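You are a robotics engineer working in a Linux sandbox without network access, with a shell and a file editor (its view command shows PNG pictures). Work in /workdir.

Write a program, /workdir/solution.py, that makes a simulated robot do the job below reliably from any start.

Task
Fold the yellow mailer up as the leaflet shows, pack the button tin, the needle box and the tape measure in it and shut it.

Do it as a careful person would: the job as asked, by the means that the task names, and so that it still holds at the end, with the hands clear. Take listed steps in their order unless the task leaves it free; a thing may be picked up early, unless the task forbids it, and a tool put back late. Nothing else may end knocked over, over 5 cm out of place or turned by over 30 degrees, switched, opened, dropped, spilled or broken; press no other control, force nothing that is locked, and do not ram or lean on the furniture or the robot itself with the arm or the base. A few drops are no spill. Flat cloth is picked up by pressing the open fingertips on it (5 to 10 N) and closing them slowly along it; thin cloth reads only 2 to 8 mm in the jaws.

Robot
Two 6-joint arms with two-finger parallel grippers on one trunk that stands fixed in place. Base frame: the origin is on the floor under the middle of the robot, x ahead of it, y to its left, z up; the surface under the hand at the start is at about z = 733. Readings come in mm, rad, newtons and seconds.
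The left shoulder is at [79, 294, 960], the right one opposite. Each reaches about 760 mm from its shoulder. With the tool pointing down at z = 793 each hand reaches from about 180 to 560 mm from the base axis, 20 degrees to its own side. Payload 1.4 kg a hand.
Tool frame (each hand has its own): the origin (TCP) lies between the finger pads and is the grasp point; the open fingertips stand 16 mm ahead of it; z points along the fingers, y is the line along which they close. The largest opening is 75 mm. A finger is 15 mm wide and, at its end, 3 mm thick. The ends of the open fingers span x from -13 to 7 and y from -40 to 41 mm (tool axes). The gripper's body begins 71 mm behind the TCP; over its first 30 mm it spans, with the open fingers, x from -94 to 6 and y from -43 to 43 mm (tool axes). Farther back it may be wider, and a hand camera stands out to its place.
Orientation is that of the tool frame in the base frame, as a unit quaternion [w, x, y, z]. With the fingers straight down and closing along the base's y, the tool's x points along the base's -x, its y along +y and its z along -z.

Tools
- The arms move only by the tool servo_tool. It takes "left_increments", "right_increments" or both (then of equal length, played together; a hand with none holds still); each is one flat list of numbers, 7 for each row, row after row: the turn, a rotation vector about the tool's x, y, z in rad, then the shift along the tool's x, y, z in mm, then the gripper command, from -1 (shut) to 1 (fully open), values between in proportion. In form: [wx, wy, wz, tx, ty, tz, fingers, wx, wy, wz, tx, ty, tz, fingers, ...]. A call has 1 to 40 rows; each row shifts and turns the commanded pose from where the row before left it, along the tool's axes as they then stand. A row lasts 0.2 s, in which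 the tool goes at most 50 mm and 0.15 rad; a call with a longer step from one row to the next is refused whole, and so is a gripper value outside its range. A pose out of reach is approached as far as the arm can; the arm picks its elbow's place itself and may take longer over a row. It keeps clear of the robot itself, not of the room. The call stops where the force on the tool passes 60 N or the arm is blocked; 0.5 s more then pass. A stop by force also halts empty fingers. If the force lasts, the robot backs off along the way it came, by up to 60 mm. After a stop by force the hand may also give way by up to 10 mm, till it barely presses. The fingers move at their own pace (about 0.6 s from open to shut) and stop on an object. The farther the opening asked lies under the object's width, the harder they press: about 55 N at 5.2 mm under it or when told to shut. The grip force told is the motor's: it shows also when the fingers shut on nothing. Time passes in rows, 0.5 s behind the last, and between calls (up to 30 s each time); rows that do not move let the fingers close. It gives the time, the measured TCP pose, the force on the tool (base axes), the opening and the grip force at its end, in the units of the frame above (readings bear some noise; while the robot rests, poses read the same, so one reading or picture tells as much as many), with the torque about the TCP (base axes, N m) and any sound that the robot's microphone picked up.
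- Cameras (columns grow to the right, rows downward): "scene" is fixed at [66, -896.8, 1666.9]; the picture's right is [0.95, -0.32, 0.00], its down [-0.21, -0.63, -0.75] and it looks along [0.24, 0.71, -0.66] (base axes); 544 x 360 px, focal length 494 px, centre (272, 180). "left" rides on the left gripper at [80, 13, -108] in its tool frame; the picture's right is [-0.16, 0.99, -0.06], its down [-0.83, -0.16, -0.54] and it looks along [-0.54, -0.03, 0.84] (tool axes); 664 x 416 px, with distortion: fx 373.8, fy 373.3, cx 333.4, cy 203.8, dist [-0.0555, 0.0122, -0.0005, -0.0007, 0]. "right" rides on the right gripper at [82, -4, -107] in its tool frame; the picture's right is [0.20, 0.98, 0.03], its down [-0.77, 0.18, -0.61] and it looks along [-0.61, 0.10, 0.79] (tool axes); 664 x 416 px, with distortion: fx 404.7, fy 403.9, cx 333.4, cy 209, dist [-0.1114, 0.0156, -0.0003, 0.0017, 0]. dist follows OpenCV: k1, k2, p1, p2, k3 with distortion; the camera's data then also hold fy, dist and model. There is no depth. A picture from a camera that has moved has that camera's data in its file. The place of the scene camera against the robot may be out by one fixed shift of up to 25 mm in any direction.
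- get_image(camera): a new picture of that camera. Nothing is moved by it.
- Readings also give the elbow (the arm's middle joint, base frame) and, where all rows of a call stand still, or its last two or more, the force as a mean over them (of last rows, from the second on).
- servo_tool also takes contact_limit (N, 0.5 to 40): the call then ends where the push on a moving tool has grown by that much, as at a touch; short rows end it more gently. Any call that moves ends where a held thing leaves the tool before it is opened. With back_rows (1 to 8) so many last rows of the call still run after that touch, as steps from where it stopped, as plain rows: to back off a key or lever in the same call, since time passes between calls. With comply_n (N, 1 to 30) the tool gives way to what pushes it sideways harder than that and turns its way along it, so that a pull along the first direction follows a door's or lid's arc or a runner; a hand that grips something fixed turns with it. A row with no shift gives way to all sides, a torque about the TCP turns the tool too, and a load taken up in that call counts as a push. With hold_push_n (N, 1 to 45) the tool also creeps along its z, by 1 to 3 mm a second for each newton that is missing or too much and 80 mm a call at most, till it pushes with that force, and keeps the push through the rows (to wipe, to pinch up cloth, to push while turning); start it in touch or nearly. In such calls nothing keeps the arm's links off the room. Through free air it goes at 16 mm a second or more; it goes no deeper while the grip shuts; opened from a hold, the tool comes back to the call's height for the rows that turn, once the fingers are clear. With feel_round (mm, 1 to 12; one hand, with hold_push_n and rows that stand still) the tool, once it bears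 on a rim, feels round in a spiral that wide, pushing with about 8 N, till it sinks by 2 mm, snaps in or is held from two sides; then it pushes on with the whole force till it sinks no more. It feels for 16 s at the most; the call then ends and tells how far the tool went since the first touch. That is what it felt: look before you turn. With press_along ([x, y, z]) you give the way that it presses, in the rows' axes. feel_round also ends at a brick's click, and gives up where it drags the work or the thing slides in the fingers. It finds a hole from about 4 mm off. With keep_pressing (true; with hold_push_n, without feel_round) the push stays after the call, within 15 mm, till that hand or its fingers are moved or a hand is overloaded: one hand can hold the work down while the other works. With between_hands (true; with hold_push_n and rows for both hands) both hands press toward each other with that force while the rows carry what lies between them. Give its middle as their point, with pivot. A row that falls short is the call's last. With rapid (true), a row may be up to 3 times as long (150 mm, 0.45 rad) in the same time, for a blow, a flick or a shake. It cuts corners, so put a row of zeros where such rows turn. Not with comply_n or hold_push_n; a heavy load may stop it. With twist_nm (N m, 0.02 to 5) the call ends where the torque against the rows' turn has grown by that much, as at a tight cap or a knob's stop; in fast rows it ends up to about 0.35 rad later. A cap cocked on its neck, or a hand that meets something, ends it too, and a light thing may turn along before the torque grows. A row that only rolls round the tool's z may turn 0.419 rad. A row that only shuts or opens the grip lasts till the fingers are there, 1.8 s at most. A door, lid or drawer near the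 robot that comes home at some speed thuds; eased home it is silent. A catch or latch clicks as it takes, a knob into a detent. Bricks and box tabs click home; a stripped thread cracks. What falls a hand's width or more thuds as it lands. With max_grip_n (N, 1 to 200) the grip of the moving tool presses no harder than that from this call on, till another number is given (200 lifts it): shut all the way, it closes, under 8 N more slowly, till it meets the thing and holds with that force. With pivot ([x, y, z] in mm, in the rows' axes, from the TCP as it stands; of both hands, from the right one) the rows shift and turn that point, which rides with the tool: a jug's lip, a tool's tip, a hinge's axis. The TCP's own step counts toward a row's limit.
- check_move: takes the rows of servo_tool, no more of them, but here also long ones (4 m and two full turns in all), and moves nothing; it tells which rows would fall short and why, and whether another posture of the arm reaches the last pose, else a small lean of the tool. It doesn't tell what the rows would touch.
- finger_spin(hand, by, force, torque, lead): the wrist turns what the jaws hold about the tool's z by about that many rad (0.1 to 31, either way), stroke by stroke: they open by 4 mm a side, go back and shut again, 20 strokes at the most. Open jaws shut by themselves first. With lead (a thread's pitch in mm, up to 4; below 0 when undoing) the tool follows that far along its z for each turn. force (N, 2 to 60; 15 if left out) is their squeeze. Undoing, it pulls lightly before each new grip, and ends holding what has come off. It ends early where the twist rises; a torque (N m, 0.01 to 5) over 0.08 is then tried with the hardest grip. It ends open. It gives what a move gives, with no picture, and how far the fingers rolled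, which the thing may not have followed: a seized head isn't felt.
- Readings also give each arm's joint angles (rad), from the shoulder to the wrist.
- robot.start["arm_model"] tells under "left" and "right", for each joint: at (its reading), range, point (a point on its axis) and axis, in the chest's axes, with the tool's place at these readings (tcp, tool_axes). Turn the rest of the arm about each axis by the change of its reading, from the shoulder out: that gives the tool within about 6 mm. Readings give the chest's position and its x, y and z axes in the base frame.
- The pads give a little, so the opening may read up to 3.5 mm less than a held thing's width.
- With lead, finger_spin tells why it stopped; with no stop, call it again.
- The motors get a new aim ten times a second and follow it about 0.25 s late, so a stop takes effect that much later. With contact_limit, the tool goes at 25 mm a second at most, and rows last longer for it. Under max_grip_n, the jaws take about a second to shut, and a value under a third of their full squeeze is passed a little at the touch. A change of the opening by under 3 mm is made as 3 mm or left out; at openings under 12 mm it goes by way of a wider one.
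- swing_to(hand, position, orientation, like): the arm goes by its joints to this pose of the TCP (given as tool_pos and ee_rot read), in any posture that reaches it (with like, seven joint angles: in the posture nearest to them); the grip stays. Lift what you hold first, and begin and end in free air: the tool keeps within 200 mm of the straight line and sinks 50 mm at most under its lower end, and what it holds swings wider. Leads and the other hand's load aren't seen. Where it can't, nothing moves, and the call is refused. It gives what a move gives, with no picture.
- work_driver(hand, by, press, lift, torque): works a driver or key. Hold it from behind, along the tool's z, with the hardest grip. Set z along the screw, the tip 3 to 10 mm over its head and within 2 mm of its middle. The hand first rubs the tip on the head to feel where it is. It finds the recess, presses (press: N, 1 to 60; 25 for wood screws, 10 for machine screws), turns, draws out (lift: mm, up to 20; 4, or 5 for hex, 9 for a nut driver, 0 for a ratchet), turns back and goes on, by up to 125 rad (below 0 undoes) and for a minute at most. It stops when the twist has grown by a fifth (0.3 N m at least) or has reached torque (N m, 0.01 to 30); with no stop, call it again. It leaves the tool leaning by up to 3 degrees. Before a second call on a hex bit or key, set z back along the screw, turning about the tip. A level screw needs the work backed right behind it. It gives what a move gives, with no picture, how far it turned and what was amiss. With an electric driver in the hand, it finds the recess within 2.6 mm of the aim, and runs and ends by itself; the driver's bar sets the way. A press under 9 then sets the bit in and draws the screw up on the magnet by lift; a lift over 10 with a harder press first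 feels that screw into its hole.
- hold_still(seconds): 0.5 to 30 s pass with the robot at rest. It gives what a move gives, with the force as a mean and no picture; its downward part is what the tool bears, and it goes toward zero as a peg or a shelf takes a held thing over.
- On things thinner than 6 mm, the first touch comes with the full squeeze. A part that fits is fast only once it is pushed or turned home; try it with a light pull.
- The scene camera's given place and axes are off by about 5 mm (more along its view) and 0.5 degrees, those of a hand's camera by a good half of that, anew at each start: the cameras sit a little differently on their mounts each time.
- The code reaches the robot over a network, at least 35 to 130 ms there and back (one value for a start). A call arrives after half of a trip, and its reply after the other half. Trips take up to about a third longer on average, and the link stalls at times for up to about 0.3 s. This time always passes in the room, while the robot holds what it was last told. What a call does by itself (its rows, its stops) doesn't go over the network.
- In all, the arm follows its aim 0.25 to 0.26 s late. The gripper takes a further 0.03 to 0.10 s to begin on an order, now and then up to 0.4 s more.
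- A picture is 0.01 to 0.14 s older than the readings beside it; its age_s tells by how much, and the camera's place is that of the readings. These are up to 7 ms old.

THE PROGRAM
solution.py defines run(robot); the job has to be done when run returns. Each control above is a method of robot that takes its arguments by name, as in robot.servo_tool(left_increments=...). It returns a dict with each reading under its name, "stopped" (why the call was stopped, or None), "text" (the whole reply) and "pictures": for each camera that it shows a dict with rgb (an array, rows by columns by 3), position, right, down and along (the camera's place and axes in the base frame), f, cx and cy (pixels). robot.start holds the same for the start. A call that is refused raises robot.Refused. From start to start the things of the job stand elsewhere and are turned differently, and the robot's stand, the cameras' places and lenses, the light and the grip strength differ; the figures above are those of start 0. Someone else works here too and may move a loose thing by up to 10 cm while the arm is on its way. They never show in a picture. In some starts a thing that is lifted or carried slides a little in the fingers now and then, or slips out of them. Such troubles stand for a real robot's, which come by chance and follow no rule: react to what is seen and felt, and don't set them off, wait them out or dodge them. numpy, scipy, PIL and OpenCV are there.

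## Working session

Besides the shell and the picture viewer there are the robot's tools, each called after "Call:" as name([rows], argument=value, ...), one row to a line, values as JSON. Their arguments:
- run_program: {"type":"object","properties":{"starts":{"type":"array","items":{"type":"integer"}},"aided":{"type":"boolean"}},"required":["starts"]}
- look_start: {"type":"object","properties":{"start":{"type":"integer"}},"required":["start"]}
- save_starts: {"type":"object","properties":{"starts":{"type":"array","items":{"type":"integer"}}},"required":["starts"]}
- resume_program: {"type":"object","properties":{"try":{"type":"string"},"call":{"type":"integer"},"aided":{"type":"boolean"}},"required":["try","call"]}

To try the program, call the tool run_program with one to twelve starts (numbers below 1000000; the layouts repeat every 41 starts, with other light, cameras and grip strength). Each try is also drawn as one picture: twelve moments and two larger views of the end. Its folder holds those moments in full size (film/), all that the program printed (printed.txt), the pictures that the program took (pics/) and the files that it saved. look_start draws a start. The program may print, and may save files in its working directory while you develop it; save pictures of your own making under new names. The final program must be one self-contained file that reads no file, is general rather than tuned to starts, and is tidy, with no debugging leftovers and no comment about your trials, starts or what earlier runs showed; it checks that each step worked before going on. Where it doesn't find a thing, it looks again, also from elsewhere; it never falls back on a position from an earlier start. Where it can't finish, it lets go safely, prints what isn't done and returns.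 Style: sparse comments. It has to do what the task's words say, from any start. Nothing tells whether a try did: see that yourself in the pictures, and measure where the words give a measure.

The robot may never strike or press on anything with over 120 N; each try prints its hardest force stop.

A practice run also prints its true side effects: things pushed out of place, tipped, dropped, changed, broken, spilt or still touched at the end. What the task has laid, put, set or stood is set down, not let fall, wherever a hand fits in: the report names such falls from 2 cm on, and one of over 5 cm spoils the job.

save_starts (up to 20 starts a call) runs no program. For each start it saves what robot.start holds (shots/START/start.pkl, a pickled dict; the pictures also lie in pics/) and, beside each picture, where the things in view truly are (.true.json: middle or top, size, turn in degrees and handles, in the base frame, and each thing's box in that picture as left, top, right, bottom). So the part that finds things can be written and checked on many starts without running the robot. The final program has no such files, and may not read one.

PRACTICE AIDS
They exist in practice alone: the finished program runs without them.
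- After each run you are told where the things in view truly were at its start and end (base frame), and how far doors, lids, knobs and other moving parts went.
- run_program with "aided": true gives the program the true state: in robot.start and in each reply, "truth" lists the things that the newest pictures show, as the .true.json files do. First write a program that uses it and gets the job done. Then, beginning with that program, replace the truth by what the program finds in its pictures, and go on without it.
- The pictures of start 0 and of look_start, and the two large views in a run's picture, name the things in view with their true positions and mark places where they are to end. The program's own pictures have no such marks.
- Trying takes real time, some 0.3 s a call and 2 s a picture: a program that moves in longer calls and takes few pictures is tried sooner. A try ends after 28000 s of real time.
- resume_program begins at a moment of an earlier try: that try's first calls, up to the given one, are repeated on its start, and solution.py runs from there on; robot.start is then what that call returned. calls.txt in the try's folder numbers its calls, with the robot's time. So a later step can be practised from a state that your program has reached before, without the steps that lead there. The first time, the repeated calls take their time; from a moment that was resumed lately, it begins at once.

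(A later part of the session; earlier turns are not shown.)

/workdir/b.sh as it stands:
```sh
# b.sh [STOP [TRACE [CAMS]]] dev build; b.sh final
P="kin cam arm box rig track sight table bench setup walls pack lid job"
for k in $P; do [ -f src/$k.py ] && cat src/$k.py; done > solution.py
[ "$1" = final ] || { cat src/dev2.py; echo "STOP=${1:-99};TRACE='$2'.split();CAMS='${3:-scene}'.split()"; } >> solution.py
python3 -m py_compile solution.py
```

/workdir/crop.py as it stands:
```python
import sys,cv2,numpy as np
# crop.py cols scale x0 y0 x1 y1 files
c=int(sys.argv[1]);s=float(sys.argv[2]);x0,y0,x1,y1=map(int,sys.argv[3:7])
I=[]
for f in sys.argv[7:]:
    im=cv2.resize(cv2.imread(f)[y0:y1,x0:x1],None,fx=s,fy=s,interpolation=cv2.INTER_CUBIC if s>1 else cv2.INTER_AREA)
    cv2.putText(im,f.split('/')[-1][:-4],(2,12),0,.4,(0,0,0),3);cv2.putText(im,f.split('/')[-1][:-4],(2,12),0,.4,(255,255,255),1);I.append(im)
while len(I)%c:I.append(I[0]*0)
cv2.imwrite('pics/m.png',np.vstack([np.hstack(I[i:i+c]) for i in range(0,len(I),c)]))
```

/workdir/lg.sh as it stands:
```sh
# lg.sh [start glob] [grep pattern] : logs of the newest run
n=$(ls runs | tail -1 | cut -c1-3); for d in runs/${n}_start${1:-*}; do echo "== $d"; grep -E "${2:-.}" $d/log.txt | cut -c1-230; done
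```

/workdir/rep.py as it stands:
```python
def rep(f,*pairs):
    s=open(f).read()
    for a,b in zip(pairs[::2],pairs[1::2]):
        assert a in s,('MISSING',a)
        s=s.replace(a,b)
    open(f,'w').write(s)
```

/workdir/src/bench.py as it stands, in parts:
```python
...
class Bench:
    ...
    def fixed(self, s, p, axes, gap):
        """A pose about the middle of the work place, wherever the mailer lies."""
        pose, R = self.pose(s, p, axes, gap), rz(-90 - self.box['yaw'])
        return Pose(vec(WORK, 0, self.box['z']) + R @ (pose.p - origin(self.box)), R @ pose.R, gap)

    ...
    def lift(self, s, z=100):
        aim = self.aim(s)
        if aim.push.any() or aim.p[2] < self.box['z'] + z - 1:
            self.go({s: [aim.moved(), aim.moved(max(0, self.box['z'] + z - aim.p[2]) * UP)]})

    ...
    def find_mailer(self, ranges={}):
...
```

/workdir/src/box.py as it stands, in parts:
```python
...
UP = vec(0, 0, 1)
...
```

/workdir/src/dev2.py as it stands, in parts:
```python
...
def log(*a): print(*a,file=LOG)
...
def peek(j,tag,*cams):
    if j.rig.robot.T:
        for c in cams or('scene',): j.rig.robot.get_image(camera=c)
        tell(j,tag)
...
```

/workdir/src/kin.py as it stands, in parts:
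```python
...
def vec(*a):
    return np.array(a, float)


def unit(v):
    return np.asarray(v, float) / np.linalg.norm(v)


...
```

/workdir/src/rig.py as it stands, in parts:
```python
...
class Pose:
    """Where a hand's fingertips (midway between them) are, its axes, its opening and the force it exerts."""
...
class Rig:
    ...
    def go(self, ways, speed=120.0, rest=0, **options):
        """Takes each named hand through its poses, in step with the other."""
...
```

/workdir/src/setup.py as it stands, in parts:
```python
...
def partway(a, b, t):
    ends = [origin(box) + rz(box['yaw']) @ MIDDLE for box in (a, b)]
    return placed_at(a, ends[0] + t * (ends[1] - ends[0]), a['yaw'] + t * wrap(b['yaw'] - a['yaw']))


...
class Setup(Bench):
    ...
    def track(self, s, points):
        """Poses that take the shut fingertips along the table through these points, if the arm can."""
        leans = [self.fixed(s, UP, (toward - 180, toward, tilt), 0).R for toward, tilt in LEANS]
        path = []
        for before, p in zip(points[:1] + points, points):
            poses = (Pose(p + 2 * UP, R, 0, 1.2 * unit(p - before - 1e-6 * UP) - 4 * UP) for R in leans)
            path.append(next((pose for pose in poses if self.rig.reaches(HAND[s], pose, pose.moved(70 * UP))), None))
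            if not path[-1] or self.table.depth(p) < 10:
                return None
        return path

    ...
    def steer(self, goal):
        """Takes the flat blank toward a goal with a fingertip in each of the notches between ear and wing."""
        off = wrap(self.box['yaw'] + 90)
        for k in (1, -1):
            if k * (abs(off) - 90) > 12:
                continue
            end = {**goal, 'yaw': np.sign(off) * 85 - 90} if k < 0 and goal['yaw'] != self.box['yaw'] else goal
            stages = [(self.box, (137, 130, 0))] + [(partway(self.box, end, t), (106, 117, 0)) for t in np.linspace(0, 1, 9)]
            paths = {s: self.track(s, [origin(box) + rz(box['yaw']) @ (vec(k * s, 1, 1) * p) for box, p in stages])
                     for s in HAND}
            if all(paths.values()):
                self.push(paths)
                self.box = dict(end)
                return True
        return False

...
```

```bash
cd /workdir; python3 - <<'E'
from rep import rep
rep('src/setup.py',"1.2 * unit(p - before - 1e-6 * UP) - 4 * UP","3.2 * np.sign(step @ step) * unit(step + 1e-9) - 3 * UP",
"        for before, p in zip(points[:1] + points, points):\n","        for p, step in zip(points, np.diff(points, axis=0, prepend=points[:1])):\n",
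"(self.box, (137, 130, 0))] + [(partway(self.box, end, t), (106, 117, 0))","(self.box, (124, 125, 0))] + [(partway(self.box, end, t), (100, 116, 0))")
E
cat > src/job.py <<'E'


class Job(Walls):
    def test(self):
        for x,yaw in ((405,-90),(390,-110),(400,-85)):
            self.find_mailer();self.steer({**self.box,'x':x,'y':0,'yaw':yaw})
        self.find_mailer()
    def steps(self):
        return [(self.survey,), (self.test,)]
E
sh b.sh 1 push "left right"
```

```text
(no output)
```

Call:
resume_program(try="068_start34", call=49, aided=true)

```text
start 34: the program ran to its end; ended at 121 s after 59 calls; force stops 0; side effects: none; picture: runs/071_start34/film.png
truly, at the start (base frame, mm): yellow mailer middle [385.0, 0.0, 736.0], turned -97.0 degrees; button tin middle [548.0, 224.0, 746.0], turned 153.0 degrees; yellow mailer inside top [389.0, 0.0, 738.0], turned -97.0 degrees; needle box middle [536.0, 289.0, 745.0], turned -170.0 degrees; tape measure middle [483.0, -292.0, 744.0], turned 131.0 degrees; yellow mailer right front ear middle [286.0, -110.0, 736.0], turned to -0.0 degrees (shut 90.0, open 0.0); yellow mailer right outer wall middle [370.0, -125.0, 736.0], turned to -0.0 degrees (shut 90.0, open 0.0); yellow mailer right wall top middle [367.0, -155.0, 736.0], turned to 0.0 degrees (shut 90.0, open 0.0); yellow mailer front wall middle [299.0, 10.0, 736.0], turned to 0.0 degrees (shut 90.0, open 0.0); yellow mailer right inner wall middle [363.0, -185.0, 736.0], turned to 0.0 degrees (shut 90.0, open 0.0); yellow mailer right back ear middle [455.0, -129.0, 736.0], turned to 0.0 degrees (shut 90.0, open 0.0); yellow mailer back wall middle [471.0, -9.0, 736.0], turned to -0.0 degrees (shut 90.0, open 0.0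); yellow mailer left front ear middle [314.0, 130.0, 736.0], turned to -0.0 degrees (shut 90.0, open 0.0); yellow mailer right lid wing middle [544.0, -126.0, 736.0], turned to 0.0 degrees (shut 90.0, open 0.0); yellow mailer left outer wall middle [399.0, 126.0, 736.0], turned to -0.0 degrees (shut 90.0, open 0.0); yellow mailer lid middle [555.0, -19.0, 736.0], turned to -0.0 degrees (shut 90.0, open 0.0)
truly, at the end (base frame, mm): yellow mailer middle [385.0, 0.0, 736.0], turned -98.0 degrees; button tin middle [548.0, 224.0, 746.0], turned 153.0 degrees; yellow mailer inside top [389.0, -1.0, 738.0], turned -98.0 degrees; needle box middle [536.0, 289.0, 745.0], turned -170.0 degrees; tape measure middle [483.0, -292.0, 744.0], turned 131.0 degrees; yellow mailer right inner wall middle [359.0, -185.0, 736.0], turned to 0.0 degrees (shut 90.0, open 0.0); yellow mailer right wall top middle [363.0, -155.0, 736.0], turned to 0.0 degrees (shut 90.0, open 0.0); yellow mailer left wall top middle [407.0, 155.0, 736.0], turned to 0.0 degrees (shut 90.0, open 0.0); yellow mailer left inner wall middle [412.0, 185.0, 736.0], turned to -0.0 degrees (shut 90.0, open 0.0); yellow mailer right outer wall middle [367.0, -125.0, 736.0], turned to 0.0 degrees (shut 90.0, open 0.0); yellow mailer left outer wall middle [403.0, 125.0, 736.0], turned to 0.0 degrees (shut 90.0, open 0.0); yellow mailer left front ear middle [318.0, 132.0, 736.0], turned to 0.0 degrees (shut 90.0, open 0.0); yellow mailer right back ear middle [453.0, -132.0, 736.0], turned to 0.0 degrees (shut 90.0, open 0.0); yellow mailer right front ear middle [284.0, -108.0, 736.0], turned to 0.0 degrees (shut 90.0, open 0.0); yellow mailer left back ear middle [487.0, 108.0, 736.0], turned to 0.1 degrees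 (shut 90.0, open 0.0); yellow mailer front wall middle [300.0, 12.0, 736.0], turned to 0.0 degrees (shut 90.0, open 0.0)
truly, parts that move: yellow mailer right front ear turns from 90 (shut) to 0 (open) degrees: -0 at the start, -0 to -0 on the way, 0 at the end; yellow mailer right outer wall turns from 90 (shut) to 0 (open) degrees: -0 at the start, -0 to -0 on the way, 0 at the end; yellow mailer right wall top turns from 90 (shut) to 0 (open) degrees: 0 at the start, 0 to 0 on the way, 0 at the end; yellow mailer front wall turns from 90 (shut) to 0 (open) degrees: 0 at the start, 0 to 0 on the way, 0 at the end; yellow mailer right inner wall turns from 90 (shut) to 0 (open) degrees: 0 at the start, 0 to 0 on the way, 0 at the end; yellow mailer right back ear turns from 90 (shut) to 0 (open) degrees: 0 at the start, 0 to 0 on the way, 0 at the end; yellow mailer back wall turns from 90 (shut) to 0 (open) degrees: -0 at the start, -0 to -0 on the way, -0 at the end; yellow mailer left front ear turns from 90 (shut) to 0 (open) degrees: -0 at the start, -0 to -0 on the way, 0 at the end
```

```bash
cd /workdir && sh lg.sh '*' 'find|\+[34]'; d=$(ls -d runs/* | tail -1); python3 crop.py 4 1.3 180 50 480 280 $(ls $d/pics/*.png | head -8 | tail -4)
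```

```text
== runs/071_start34
  53   66s find_mailer 764 1.00: box(374,2,-96) err(0,0,0)
  59   72s   push+3: box(374,2,-96) err(0,0,0) r e(1,-4,1) P(0,0,-3) g0 l e(-1,-4,3) P(0,0,-3) g0
  62   75s   push+4: box(374,2,-96) err(0,0,0) r e(33,-39,1) P(-1,3,-3) g0 l e(-8,-16,2) P(-2,3,-3) g0
  71   84s find_mailer 759 0.99: box(374,2,-96) err(0,0,0)
  77   89s   push+3: box(374,2,-96) err(0,0,0) r e(1,-4,2) P(0,0,-3) g0 l e(-1,-3,2) P(0,0,-3) g0
  80   93s   push+4: box(374,2,-96) err(1,0,1) r e(2,4,2) P(3,-1,-3) g0 l e(-30,-25,3) P(2,2,-3) g0
  89  101s find_mailer 763 0.99: box(375,1,-98) err(1,-1,-1)
  95  107s   push+3: box(375,1,-98) err(1,-1,-1) r e(0,-5,2) P(0,0,-3) g0 l e(1,-4,2) P(0,0,-3) g0
  98  110s   push+4: box(375,1,-98) err(1,-1,-1) r e(41,-26,4) P(-2,3,-3) g0 l e(3,4,3) P(-3,0,-3) g0
 107  119s find_mailer 763 0.99: box(375,1,-98) err(1,0,-1)
```

View /workdir/pics/m.png

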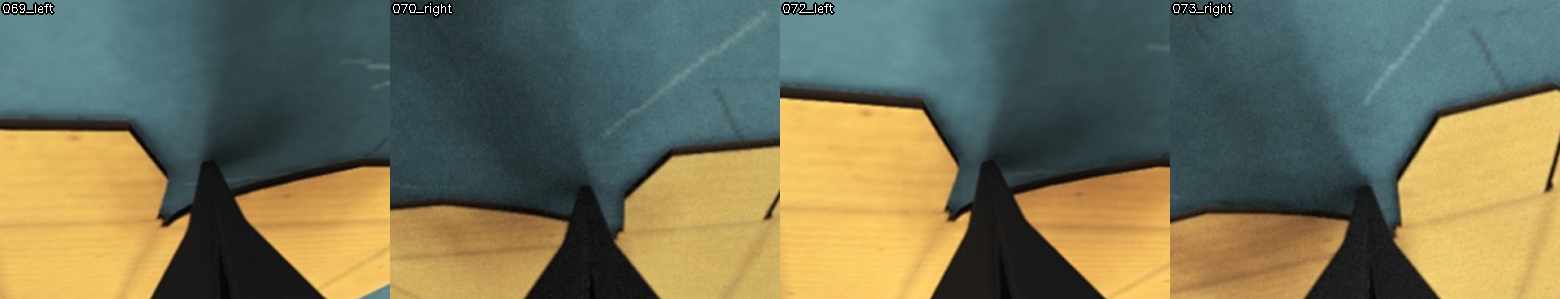

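```bash
cd /workdir && cat > src/job.py <<'E'


class Job(Walls):
    def test(self):
        k=1
        for st,gap in(((-30,0,0),0),((-30,0,0),50),((-30,150,3),0),((-30,150,15),0),((-30,150,33),0),((-30,150,-12),0),((-60,210,15),0),((-30,150,55),0)):
            c=vec(470,-85,self.box['z']+3+st[2]/10);R=self.fixed(1,UP,st,0).R
            q=lambda y,z,F=(0,0,0):Pose(c+(0,k*y,z),R,gap,F)
            self.go({1:[q(-20,60),q(-20,6)]});self.go({1:q(-20,0,(0,0,-5))},30)
            self.go({1:[q(-20,0,(0,2*k,-5)),q(20,0,(0,2*k,-5))]},40,rest=1)
            log(st,gap);peek(self,'x','right')
            self.lift(1,60);k=-k
    def steps(self):
        return [(self.survey,), (self.test,)]
E
sh b.sh 1
```

```text
(no output)
```

Call:
resume_program(try="068_start7", call=49, aided=true)

```text
start 7: the program ran to its end; ended at 98 s after 28 calls; force stops 0; side effects: none; picture: runs/072_start7/film.png
truly, at the start (base frame, mm): yellow mailer middle [553.0, -67.0, 728.0], turned 76.0 degrees; button tin middle [671.0, -401.0, 738.0], turned -22.0 degrees; yellow mailer inside top [549.0, -66.0, 729.0], turned 76.0 degrees; needle box middle [584.0, 292.0, 736.0], turned -95.0 degrees; tape measure middle [413.0, 263.0, 736.0], turned -35.0 degrees; yellow mailer right lid wing middle [411.0, 79.0, 728.0], turned to 0.0 degrees (shut 90.0, open 0.0); yellow mailer tuck flap middle [308.0, -5.0, 728.0], turned to -0.0 degrees (shut 90.0, open 0.0); yellow mailer lid middle [386.0, -25.0, 728.0], turned to -0.0 degrees (shut 90.0, open 0.0); yellow mailer right back ear middle [500.0, 71.0, 728.0], turned to 0.0 degrees (shut 90.0, open 0.0); yellow mailer back wall middle [469.0, -46.0, 728.0], turned to -0.0 degrees (shut 90.0, open 0.0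); yellow mailer left lid wing middle [359.0, -128.0, 728.0], turned to 0.0 degrees (shut 90.0, open 0.0); yellow mailer right wall top middle [591.0, 85.0, 728.0], turned to 0.0 degrees (shut 90.0, open 0.0); yellow mailer right outer wall middle [584.0, 55.0, 728.0], turned to -0.0 degrees (shut 90.0, open 0.0); yellow mailer right inner wall middle [599.0, 115.0, 728.0], turned to 0.0 degrees (shut 90.0, open 0.0); yellow mailer left inner wall middle [507.0, -248.0, 728.0], turned to 0.0 degrees (shut 90.0, open 0.0); yellow mailer left back ear middle [441.0, -163.0, 728.0], turned to 0.0 degrees (shut 90.0, open 0.0)
truly, at the end (base frame, mm): yellow mailer middle [554.0, -62.0, 728.0], turned 76.0 degrees; button tin middle [671.0, -401.0, 738.0], turned -22.0 degrees; yellow mailer inside top [550.0, -61.0, 729.0], turned 76.0 degrees; needle box middle [584.0, 292.0, 736.0], turned -95.0 degrees; tape measure middle [413.0, 263.0, 736.0], turned -35.0 degrees; yellow mailer back wall middle [470.0, -41.0, 728.0], turned to 0.0 degrees (shut 90.0, open 0.0); yellow mailer left back ear middle [442.0, -159.0, 728.0], turned to 0.1 degrees (shut 90.0, open 0.0); yellow mailer lid middle [388.0, -21.0, 728.0], turned to 0.0 degrees (shut 90.0, open 0.0); yellow mailer left outer wall middle [524.0, -185.0, 728.0], turned to 0.0 degrees (shut 90.0, open 0.0); yellow mailer left lid wing middle [360.0, -124.0, 728.0], turned to 0.0 degrees (shut 90.0, open 0.0); yellow mailer right lid wing middle [412.0, 83.0, 728.0], turned to 0.0 degrees (shut 90.0, open 0.0); yellow mailer left wall top middle [516.0, -215.0, 728.0], turned to -0.0 degrees (shut 90.0, open 0.0); yellow mailer right back ear middle [501.0, 76.0, 728.0], turned to 0.0 degrees (shut 90.0, open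 0.0); yellow mailer front wall middle [638.0, -83.0, 728.0], turned to 0.0 degrees (shut 90.0, open 0.0); yellow mailer tuck flap middle [309.0, -1.0, 728.0], turned to -0.0 degrees (shut 90.0, open 0.0); yellow mailer left inner wall middle [509.0, -244.0, 728.0], turned to 0.0 degrees (shut 90.0, open 0.0)
truly, parts that move: yellow mailer right lid wing turns from 90 (shut) to 0 (open) degrees: 0 at the start, 0 to 0 on the way, 0 at the end; yellow mailer tuck flap turns from 90 (shut) to 0 (open) degrees: -0 at the start, -0 to -0 on the way, -0 at the end; yellow mailer lid turns from 90 (shut) to 0 (open) degrees: -0 at the start, -0 to -0 on the way, 0 at the end; yellow mailer right back ear turns from 90 (shut) to 0 (open) degrees: 0 at the start, 0 to 0 on the way, 0 at the end; yellow mailer back wall turns from 90 (shut) to 0 (open) degrees: -0 at the start, -0 to -0 on the way, 0 at the end; yellow mailer left lid wing turns from 90 (shut) to 0 (open) degrees: 0 at the start, 0 to 0 on the way, 0 at the end; yellow mailer right wall top turns from 90 (shut) to 0 (open) degrees: 0 at the start, 0 to 0 on the way, 0 at the end; yellow mailer right outer wall turns from 90 (shut) to 0 (open) degrees: -0 at the start, -0 to -0 on the way, 0 at the end
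```

```bash
cd /workdir && sh lg.sh | sed 's/box(.*) err/err/'
```

```text
== runs/072_start7
resumed /workdir/ck2/7_346.6_109.2_866.4_344.8_-109.3_865.9_64.0.pkl [ 346.6  109.1  866.3  344.8 -109.3  866.    64. ]
(-30, 0, 0) 0
  53   71s x: err(0,-5,0) r e(-8,1,1) P(2,0,-5) g0
(-30, 0, 0) 50
  58   77s x: err(0,-4,0) r e(11,-1,1) P(-2,0,-5) g50
(-30, 150, 3) 0
  63   83s x: err(-1,-7,0) r e(-15,0,0) P(2,0,-5) g0
(-30, 150, 15) 0
  68   89s x: err(-1,-4,0) r e(11,3,1) P(-2,0,-5) g0
(-30, 150, 33) 0
  73   96s x: err(-1,-5,0) r e(-10,3,0) P(2,0,-5) g0
,(0,0,-5))},30)
    ~~~~~~~^^^^^^^^^^^^^^^^^^^^^^^^^^
  File "solution.py", line 1432, in go
    f=sys._getframe(1);go0(j,*a,**k)
                       ~~~^^^^^^^^^^
  File "solution.py", line 877, in go
    self.rig.go({HAND[s]: way for s, way in ways.items()}, speed, rest, **options)
    ~~~~~~~~~~~^^^^^^^^^^^^^^^^^^^^^^^^^^^^^^^^^^^^^^^^^^^^^^^^^^^^^^^^^^^^^^^^^^^
  File "solution.py", line 387, in go
    self.play({h: p[1:] + p[-1:] * rest for h, p in paths.items()}, **options)
    ~~~~~~~~~^^^^^^^^^^^^^^^^^^^^^^^^^^^^^^^^^^^^^^^^^^^^^^^^^^^^^^^^^^^^^^^^^
  File "solution.py", line 367, in play
    raise Trouble(str(why))
<run_path>.Trouble: the right hand cannot reach [470. -65. 781.]
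  77   98s end: err(-1,-5,0)
real 39s
```

```bash
cd /workdir && ls src && wc -l src/*.py && cat b.sh lg.sh
```

```text
arm.py
bench.py
box.py
cam.py
dev.py
dev2.py
e1.py
e10.py
e11.py
e12.py
e13.py
e13_full.py
e14.py
e2.py
e3.py
e4.py
e5.py
e6.py
e7.py
e8.py
e9.py
job.py
kin.py
rig.py
rig0.py
setup.py
sight.py
table.py
track.py
walls.py
    58 src/arm.py
   123 src/bench.py
    44 src/box.py
    57 src/cam.py
    56 src/dev.py
    82 src/dev2.py
    37 src/e1.py
    29 src/e10.py
    15 src/e11.py
    58 src/e12.py
   218 src/e13.py
   218 src/e13_full.py
    13 src/e14.py
    24 src/e2.py
    13 src/e3.py
    13 src/e4.py
    27 src/e5.py
    17 src/e6.py
    17 src/e7.py
    16 src/e8.py
    50 src/e9.py
    14 src/job.py
    86 src/kin.py
   172 src/rig.py
    30 src/rig0.py
   268 src/setup.py
   126 src/sight.py
   114 src/table.py
   162 src/track.py
   150 src/walls.py
  2307 total
# b.sh [STOP [TRACE [CAMS]]] dev build; b.sh final
P="kin cam arm box rig track sight table bench setup walls pack lid job"
for k in $P; do [ -f src/$k.py ] && cat src/$k.py; done > solution.py
[ "$1" = final ] || { cat src/dev2.py; echo "STOP=${1:-99};TRACE='$2'.split();CAMS='${3:-scene}'.split()"; } >> solution.py
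python3 -m py_compile solution.py
# lg.sh [start glob] [grep pattern] : logs of the newest run
n=$(ls runs | tail -1 | cut -c1-3); for d in runs/${n}_start${1:-*}; do echo "== $d"; grep -E "${2:-.}" $d/log.txt | cut -c1-230; done
```

```bash
cd /workdir && cat src/rig.py src/bench.py
```

```text
TIP = vec(0, 0, 16)


class Trouble(Exception):
    pass


class Pose:
    """Where a hand's fingertips (midway between them) are, its axes, its opening and the force it exerts."""

    def __init__(self, p, R, gap=0.0, push=(0, 0, 0)):
        self.p, self.R, self.gap, self.push = np.array(p, float), R, float(gap), np.array(push, float)

    def moved(self, d=(0, 0, 0), gap=None, push=(0, 0, 0)):
        return Pose(self.p + d, self.R, self.gap if gap is None else gap, push)

    def toward(self, other, t):
        return Pose(self.p + t * (other.p - self.p), self.R @ turn(t * turn_of(self.R.T @ other.R)),
                    self.gap + t * (other.gap - self.gap), self.push + t * (other.push - self.push))


def stance(camera, toward=0.0, tilt=0.0):
    """Tool axes: upright with the camera at this bearing, then tilted to point toward a bearing."""
    return rz(toward) @ ry(-tilt) @ rz(camera + 180 - toward) @ DOWN


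class Rig:
    """Moves both hands through true poses."""

    def __init__(self, robot):
        self.robot, self.last = robot, robot.start
        self.arm = {h: Arm(h) for h in HANDS}
        self.sent, self.aim, self.q, self.lead, self.clicks = {h: self.read(h) for h in HANDS}, {}, {}, {}, 0
        for h in HANDS:
            self.adopt(h, self.last[h + '_opening'])

    def read(self, h):
        return np.array(self.last[h + '_tool_pos']), from_quat(self.last[h + '_ee_rot'])

    def angles(self, h):
        """The joint angles, with the flex under load that the motors don't see."""
        q = solve_arm(h, *self.read(h))[0]
        return q - FLEX * (solve_arm(h, *self.sent[h])[0] - self.lead[h] - q)

    def at(self, h):
        p, R = self.arm[h].true(self.angles(h))
        return Pose(p + R @ TIP, R, self.last[h + '_opening'])

    def force(self, h):
        return np.array(self.last[h + '_force'])

    def adopt(self, h, gap):
        self.lead[h] = np.zeros(6)
        self.q[h], self.aim[h] = self.angles(h), self.at(h).moved(gap=gap)

    def rebase(self, h):
        p, R = self.arm[h].true(self.q[h])
        self.aim[h] = Pose(p + R @ TIP, R, self.aim[h].gap)

    def joints(self, h, pose):
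        return self.arm[h].joints(pose.p - pose.R @ TIP, pose.R)

    def reaches(self, h, *poses):
        """Whether the arm takes these poses with room to spare, clear of the robot's chest."""
        for pose in poses:
            q, room = self.joints(h, pose)
            if room < 0.1:
                return False
            solids = self.arm[h].solids(q, pose.gap)
            corners = np.concatenate(solids[:2] + solids[3:4] + solids[-2:])
            if ((corners[:, 0] < 166) & (corners[:, 2] < 915)).any():
                return False
        return True

    def command(self, h, pose):
        q, room = self.joints(h, pose)
        if room < 0.005:
            raise Trouble('the %s hand cannot reach %s' % (h, pose.p.round()))
        # The command leads each joint by its friction.
        lead = self.lead[h]
        self.lead[h] = np.clip(lead + 3 * (q - self.q[h]), np.minimum(lead, -DRAG), np.maximum(lead, DRAG))
        self.lead[h] += (np.clip(self.lead[h], -DRAG, DRAG) - self.lead[h]) * np.minimum(1, 10 * abs(q - self.q[h]))
        P, A, p, R = chain(h, q)
        wind = np.cross(A, p + R @ TIP - P) @ pose.push / STIFFNESS
        self.aim[h], self.q[h] = pose, q
        return Pose(*chain(h, q + self.lead[h] + wind)[2:], pose.gap)

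    def row(self, h, pose):
        p0, R0 = self.sent[h]
        self.sent[h] = pose.p, pose.R
        return [*turn_of(R0.T @ pose.R), *(R0.T @ (pose.p - p0)), np.clip(pose.gap / 37.5 - 1, -1, 1)]

    def orders(self, paths):
        orders = {h: [Pose(*self.sent[h], self.aim[h].gap)] for h in paths}
        for poses in zip(*paths.values()):
            legs = {h: (orders[h][-1], self.command(h, pose)) for h, pose in zip(paths, poses)}
            n = int(max(max(np.linalg.norm(b.p - a.p) / 48, np.linalg.norm(turn_of(a.R.T @ b.R)) / 0.145)
                        for a, b in legs.values())) + 1
            for h, (a, b) in legs.items():
                orders[h] += [a.toward(b, (k + 1) / n).moved(gap=b.gap) for k in range(n)]
        return {h: o[1:] for h, o in orders.items()}

    def play(self, paths, **options):
        sent, gaps = dict(self.sent), {h: self.aim[h].gap for h in paths}
        try:
            orders = self.orders(paths)
            for k in range(0, max(map(len, orders.values())), 40):
                rows = {h + '_increments': [float(x) for pose in o[k:k + 40] for x in self.row(h, pose)]
                        for h, o in orders.items()}
                self.hear(self.robot.servo_tool(**rows, **options))
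                sent, gaps = dict(self.sent), {h: o[:k + 40][-1].gap for h, o in orders.items()}
                if self.last['stopped'] or 'short' in self.last['text']:
                    sent.update({h: self.read(h) for h in paths})
                    gaps = {h: o[k].gap for h, o in orders.items()}
                    raise Trouble('a move was cut short: %s' % self.last['stopped'])
        except (Trouble, self.robot.Refused) as why:
            self.sent = sent
            for h in paths:
                self.adopt(h, gaps[h])
            raise Trouble(str(why))

    def hear(self, reply):
        self.last = reply
        self.clicks += reply['text'].count('click')

    def wait(self, seconds):
        self.hear(self.robot.hold_still(seconds=seconds))

    def go(self, ways, speed=120.0, rest=0, **options):
        """Takes each named hand through its poses, in step with the other."""
        ways = {h: [w] if isinstance(w, Pose) else list(w) for h, w in ways.items()}
        paths = {h: [self.aim[h]] for h in ways}
        for i in range(max(map(len, ways.values()))):
            legs = {h: (paths[h][-1], w[min(i, len(w) - 1)]) for h, w in ways.items()}
            n = max(max(np.linalg.norm(b.p - a.p) / (0.2 * speed), np.linalg.norm(turn_of(a.R.T @ b.R)) / 0.125,
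                        abs(b.gap - a.gap) / 25, np.linalg.norm(b.push - a.push) / 4, 1) for a, b in legs.values())
            n = int(np.ceil(n - 1e-6))
            for h, (a, b) in legs.items():
                paths[h] += [a.toward(b, (k + 1) / n) for k in range(n)]
        self.play({h: p[1:] + p[-1:] * rest for h, p in paths.items()}, **options)

    def detour(self, h, goal):
        """Poses on the way along which the joints turn evenly to a goal."""
        tools = [self.arm[h].true(q) for q in np.linspace(self.q[h], self.joints(h, goal)[0], 7)[1:-1]]
        return [Pose(p + R @ TIP, R, goal.gap) for p, R in tools] + [goal]

    def settle(self, *hands, within=0.8):
        """Trims the commands of hands in free air till they stand where they should."""
        for _ in range(4):
            off = [h for h in hands if np.linalg.norm(self.at(h).p - self.aim[h].p) > within]
            if not off:
                return
            for h in off:
                self.lead[h] = np.clip(self.lead[h] + self.q[h] - self.angles(h), -3 * DRAG, 3 * DRAG)
            self.play({h: [self.aim[h]] for h in off})

    def give(self, h, way):
        """How far (mm) the fingertips yield to a newton along this way."""
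        P, A, p, R = chain(h, self.q[h])
        return np.sum((np.cross(A, p + R @ TIP - P) @ way) ** 2 / STIFFNESS)

    def bear(self, h, steps, force=0.0, most=12.0, speed=70.0):
        """Follows (pose, way) steps against a resistance, pushing along each way as hard as it takes."""
        for i, (pose, way) in enumerate(steps + steps[-1:] * 4):
            self.go({h: pose.moved(push=pose.push + force * way)}, speed)
            lag = (pose.p - self.at(h).p) @ way
            if i >= len(steps) - 1 and (abs(lag) < 1.2 or force >= most):
                break
            force = np.clip(force + lag / self.give(h, way), 0, most)
        return force


HAND = {1: 'right', -1: 'left'}
WORK = 405
OVERVIEW = [((140, -90, 170), (-90, 0, 0), 75), ((260, -40, 300), (-160, 40, 20), 0), ((410, -60, 290), (-180, 130, 20), 0),
            ((420, -190, 290), (-50, 20, 20), 0), ((350, -110, 300), (10, 60, 30), 0), ((230, -20, 300), (0, 100, 10), 75)]
STUDY = [((120, -50, 120), (0, 100, 38), 75), ((110, -40, 190), (-20, 130, 35), 0), ((120, 40, 200), (-10, 180, 35), 75),
         ((80, 40, 120), (0, 175, 25), 0), ((140, 20, 110), (-45, 0, 0), 75), ((200, 0, 110), (-60, 160, 30), 0),
         ((70, 60, 100), (-90, 180, 35), 75), ((150, 60, 100), (-90, 180, 10), 0), ((115, -40, 110), (-90, 90, 27), 75),
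         ((130, 20, 170), (-110, 75, 30), 0), ((110, -60, 120), (-135, 0, 0), 75), ((130, -20, 130), (-90, 90, 15), 0)]


def wrap(deg):
    return (deg + 180) % 360 - 180


def cs(deg):
    return np.cos(np.radians(deg)), np.sin(np.radians(deg))


class Bench:
    """The mailer and the hands about it. A side is 1 for the right hand and -1 for the left. Poses are given for
    the right hand, in the mailer's frame (x to its right, y toward its lid), and mirrored for the left."""

    def __init__(self, robot):
        self.rig = Rig(robot)
        self.sight = Sight(self.rig)
        self.box = dict(x=WORK, y=0, z=730, yaw=-90, **dict.fromkeys(CREASES, 0.0))
        self.table, self.things = None, {}

    def way(self, s, *v):
        return rz(self.box['yaw']) @ (vec(s, 1, 1) * v)

    def pose(self, s, p, axes, gap=0, pad=(0, 0, 0), push=(0, 0, 0)):
        """With pad, p is the place of the fingertip that lies on that side."""
        R = stance(*axes) if isinstance(axes, tuple) else axes
        R = rz(self.box['yaw']) @ (vec(s, 1, 1)[:, None] * R * vec(1, s, 1))
        shift = R[:, 1] * np.sign(R[:, 1] @ self.way(s, *pad)) * gap / 2
        return Pose(origin(self.box) + self.way(s, *p) - shift, R, gap, self.way(s, *push))

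    def fixed(self, s, p, axes, gap):
        """A pose about the middle of the work place, wherever the mailer lies."""
        pose, R = self.pose(s, p, axes, gap), rz(-90 - self.box['yaw'])
        return Pose(vec(WORK, 0, self.box['z']) + R @ (pose.p - origin(self.box)), R @ pose.R, gap)

    def swung(self, pose, pivot, R, push=(0, 0, 0)):
        M = rz(self.box['yaw'])
        pivot, R = origin(self.box) + M @ pivot, M @ R @ M.T
        return Pose(pivot + R @ (pose.p - pivot), R @ pose.R, pose.gap, M @ push)

    def aim(self, s):
        return self.rig.aim[HAND[s]]

    def at(self, s):
        return self.rig.at(HAND[s])

    def go(self, ways, speed=120.0, rest=0, **options):
        self.rig.go({HAND[s]: way for s, way in ways.items()}, speed, rest, **options)

    def grip(self, s, gap=0, force=200):
        self.rig.play({HAND[s]: [self.aim(s).moved(gap=gap)] * (8 if force < 50 else 4)}, max_grip_n=force)
        return self.at(s).gap

    def lift(self, s, z=100):
        aim = self.aim(s)
        if aim.push.any() or aim.p[2] < self.box['z'] + z - 1:
            self.go({s: [aim.moved(), aim.moved(max(0, self.box['z'] + z - aim.p[2]) * UP)]})

    def let_go(self, s, gap=30):
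        self.go({s: self.at(s).moved(gap=self.aim(s).gap)}, rest=2)
        free = self.aim(s).moved(gap=max(gap, self.aim(s).gap))
        self.go({s: [free, free, free.moved(-50 * free.R[:, 2])]}, max_grip_n=200)

    def park(self, *sides):
        for s in sides:
            self.lift(s)
        self.go({s: self.fixed(s, (170, -50, 150), (-90, 180, 15), 75) for s in sides}, 180)

    def views(self, *sides):
        self.rig.wait(0.5)
        return [self.sight.view(HAND[s]) for s in sides]

    def tour(self, stops):
        views = []
        for s in HAND:
            self.lift(s)
        for stop in stops:
            self.go({s: self.rig.detour(HAND[s], self.fixed(s, *stop)) for s in HAND}, 200)
            views += self.views(*HAND)
        return views

    def match(self, views, state, ranges, slack):
        loose = {k: 1.0 if state[k] == 0 else 3.0 for k in CREASES}
        place = dict(x=slack, y=slack, yaw=slack / 2)
        state = search(views, state, ranges)
        rough = refine(views, state, {**place, **dict.fromkeys(ranges, 6.0)}, radii=(14, 10, 7, 5)).state
        return refine(views, search(views, rough, ranges), {**place, **loose, **dict.fromkeys(ranges, 6.0)},
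                      radii=(7, 5, 3, 2.5))

    def look(self, sides, ranges={}):
        """Updates the mailer's place, and the named creases within their ranges, from these hands' cameras."""
        views = self.views(*sides)
        fit = self.match(views, self.box, ranges, 4.0)
        if fit.share < 0.7:
            def moved(d):
                return {**fit.state, **{k: self.box[k] + x for k, x in zip(PLACE, d * (1, 1, 0.6))}}
            shift = climb(lambda d: likeness(views, moved(d), 0), np.zeros(3), (16, 6, 2))
            fit = max(fit, self.match(views, moved(shift), ranges, 6.0), key=lambda f: f.met * f.share)
        if fit.share < 0.45 or fit.met < 25:
            raise Trouble('the mailer is not as expected')
        self.box.update({k: fit.state[k] for k in (*PLACE, *ranges)})
        return fit

    def find_mailer(self, ranges={}):
        self.park(*HAND)
        try:
            self.look(HAND, ranges)
        except Trouble:
            views = self.tour(OVERVIEW)
            self.box.update(find_blank(views, self.box)[1])
            self.box.update({k: v for k, v in self.match(views, self.box, ranges, 10).state.items() if k in PLACE})
            self.park(*HAND)
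            self.look(HAND, ranges)
```

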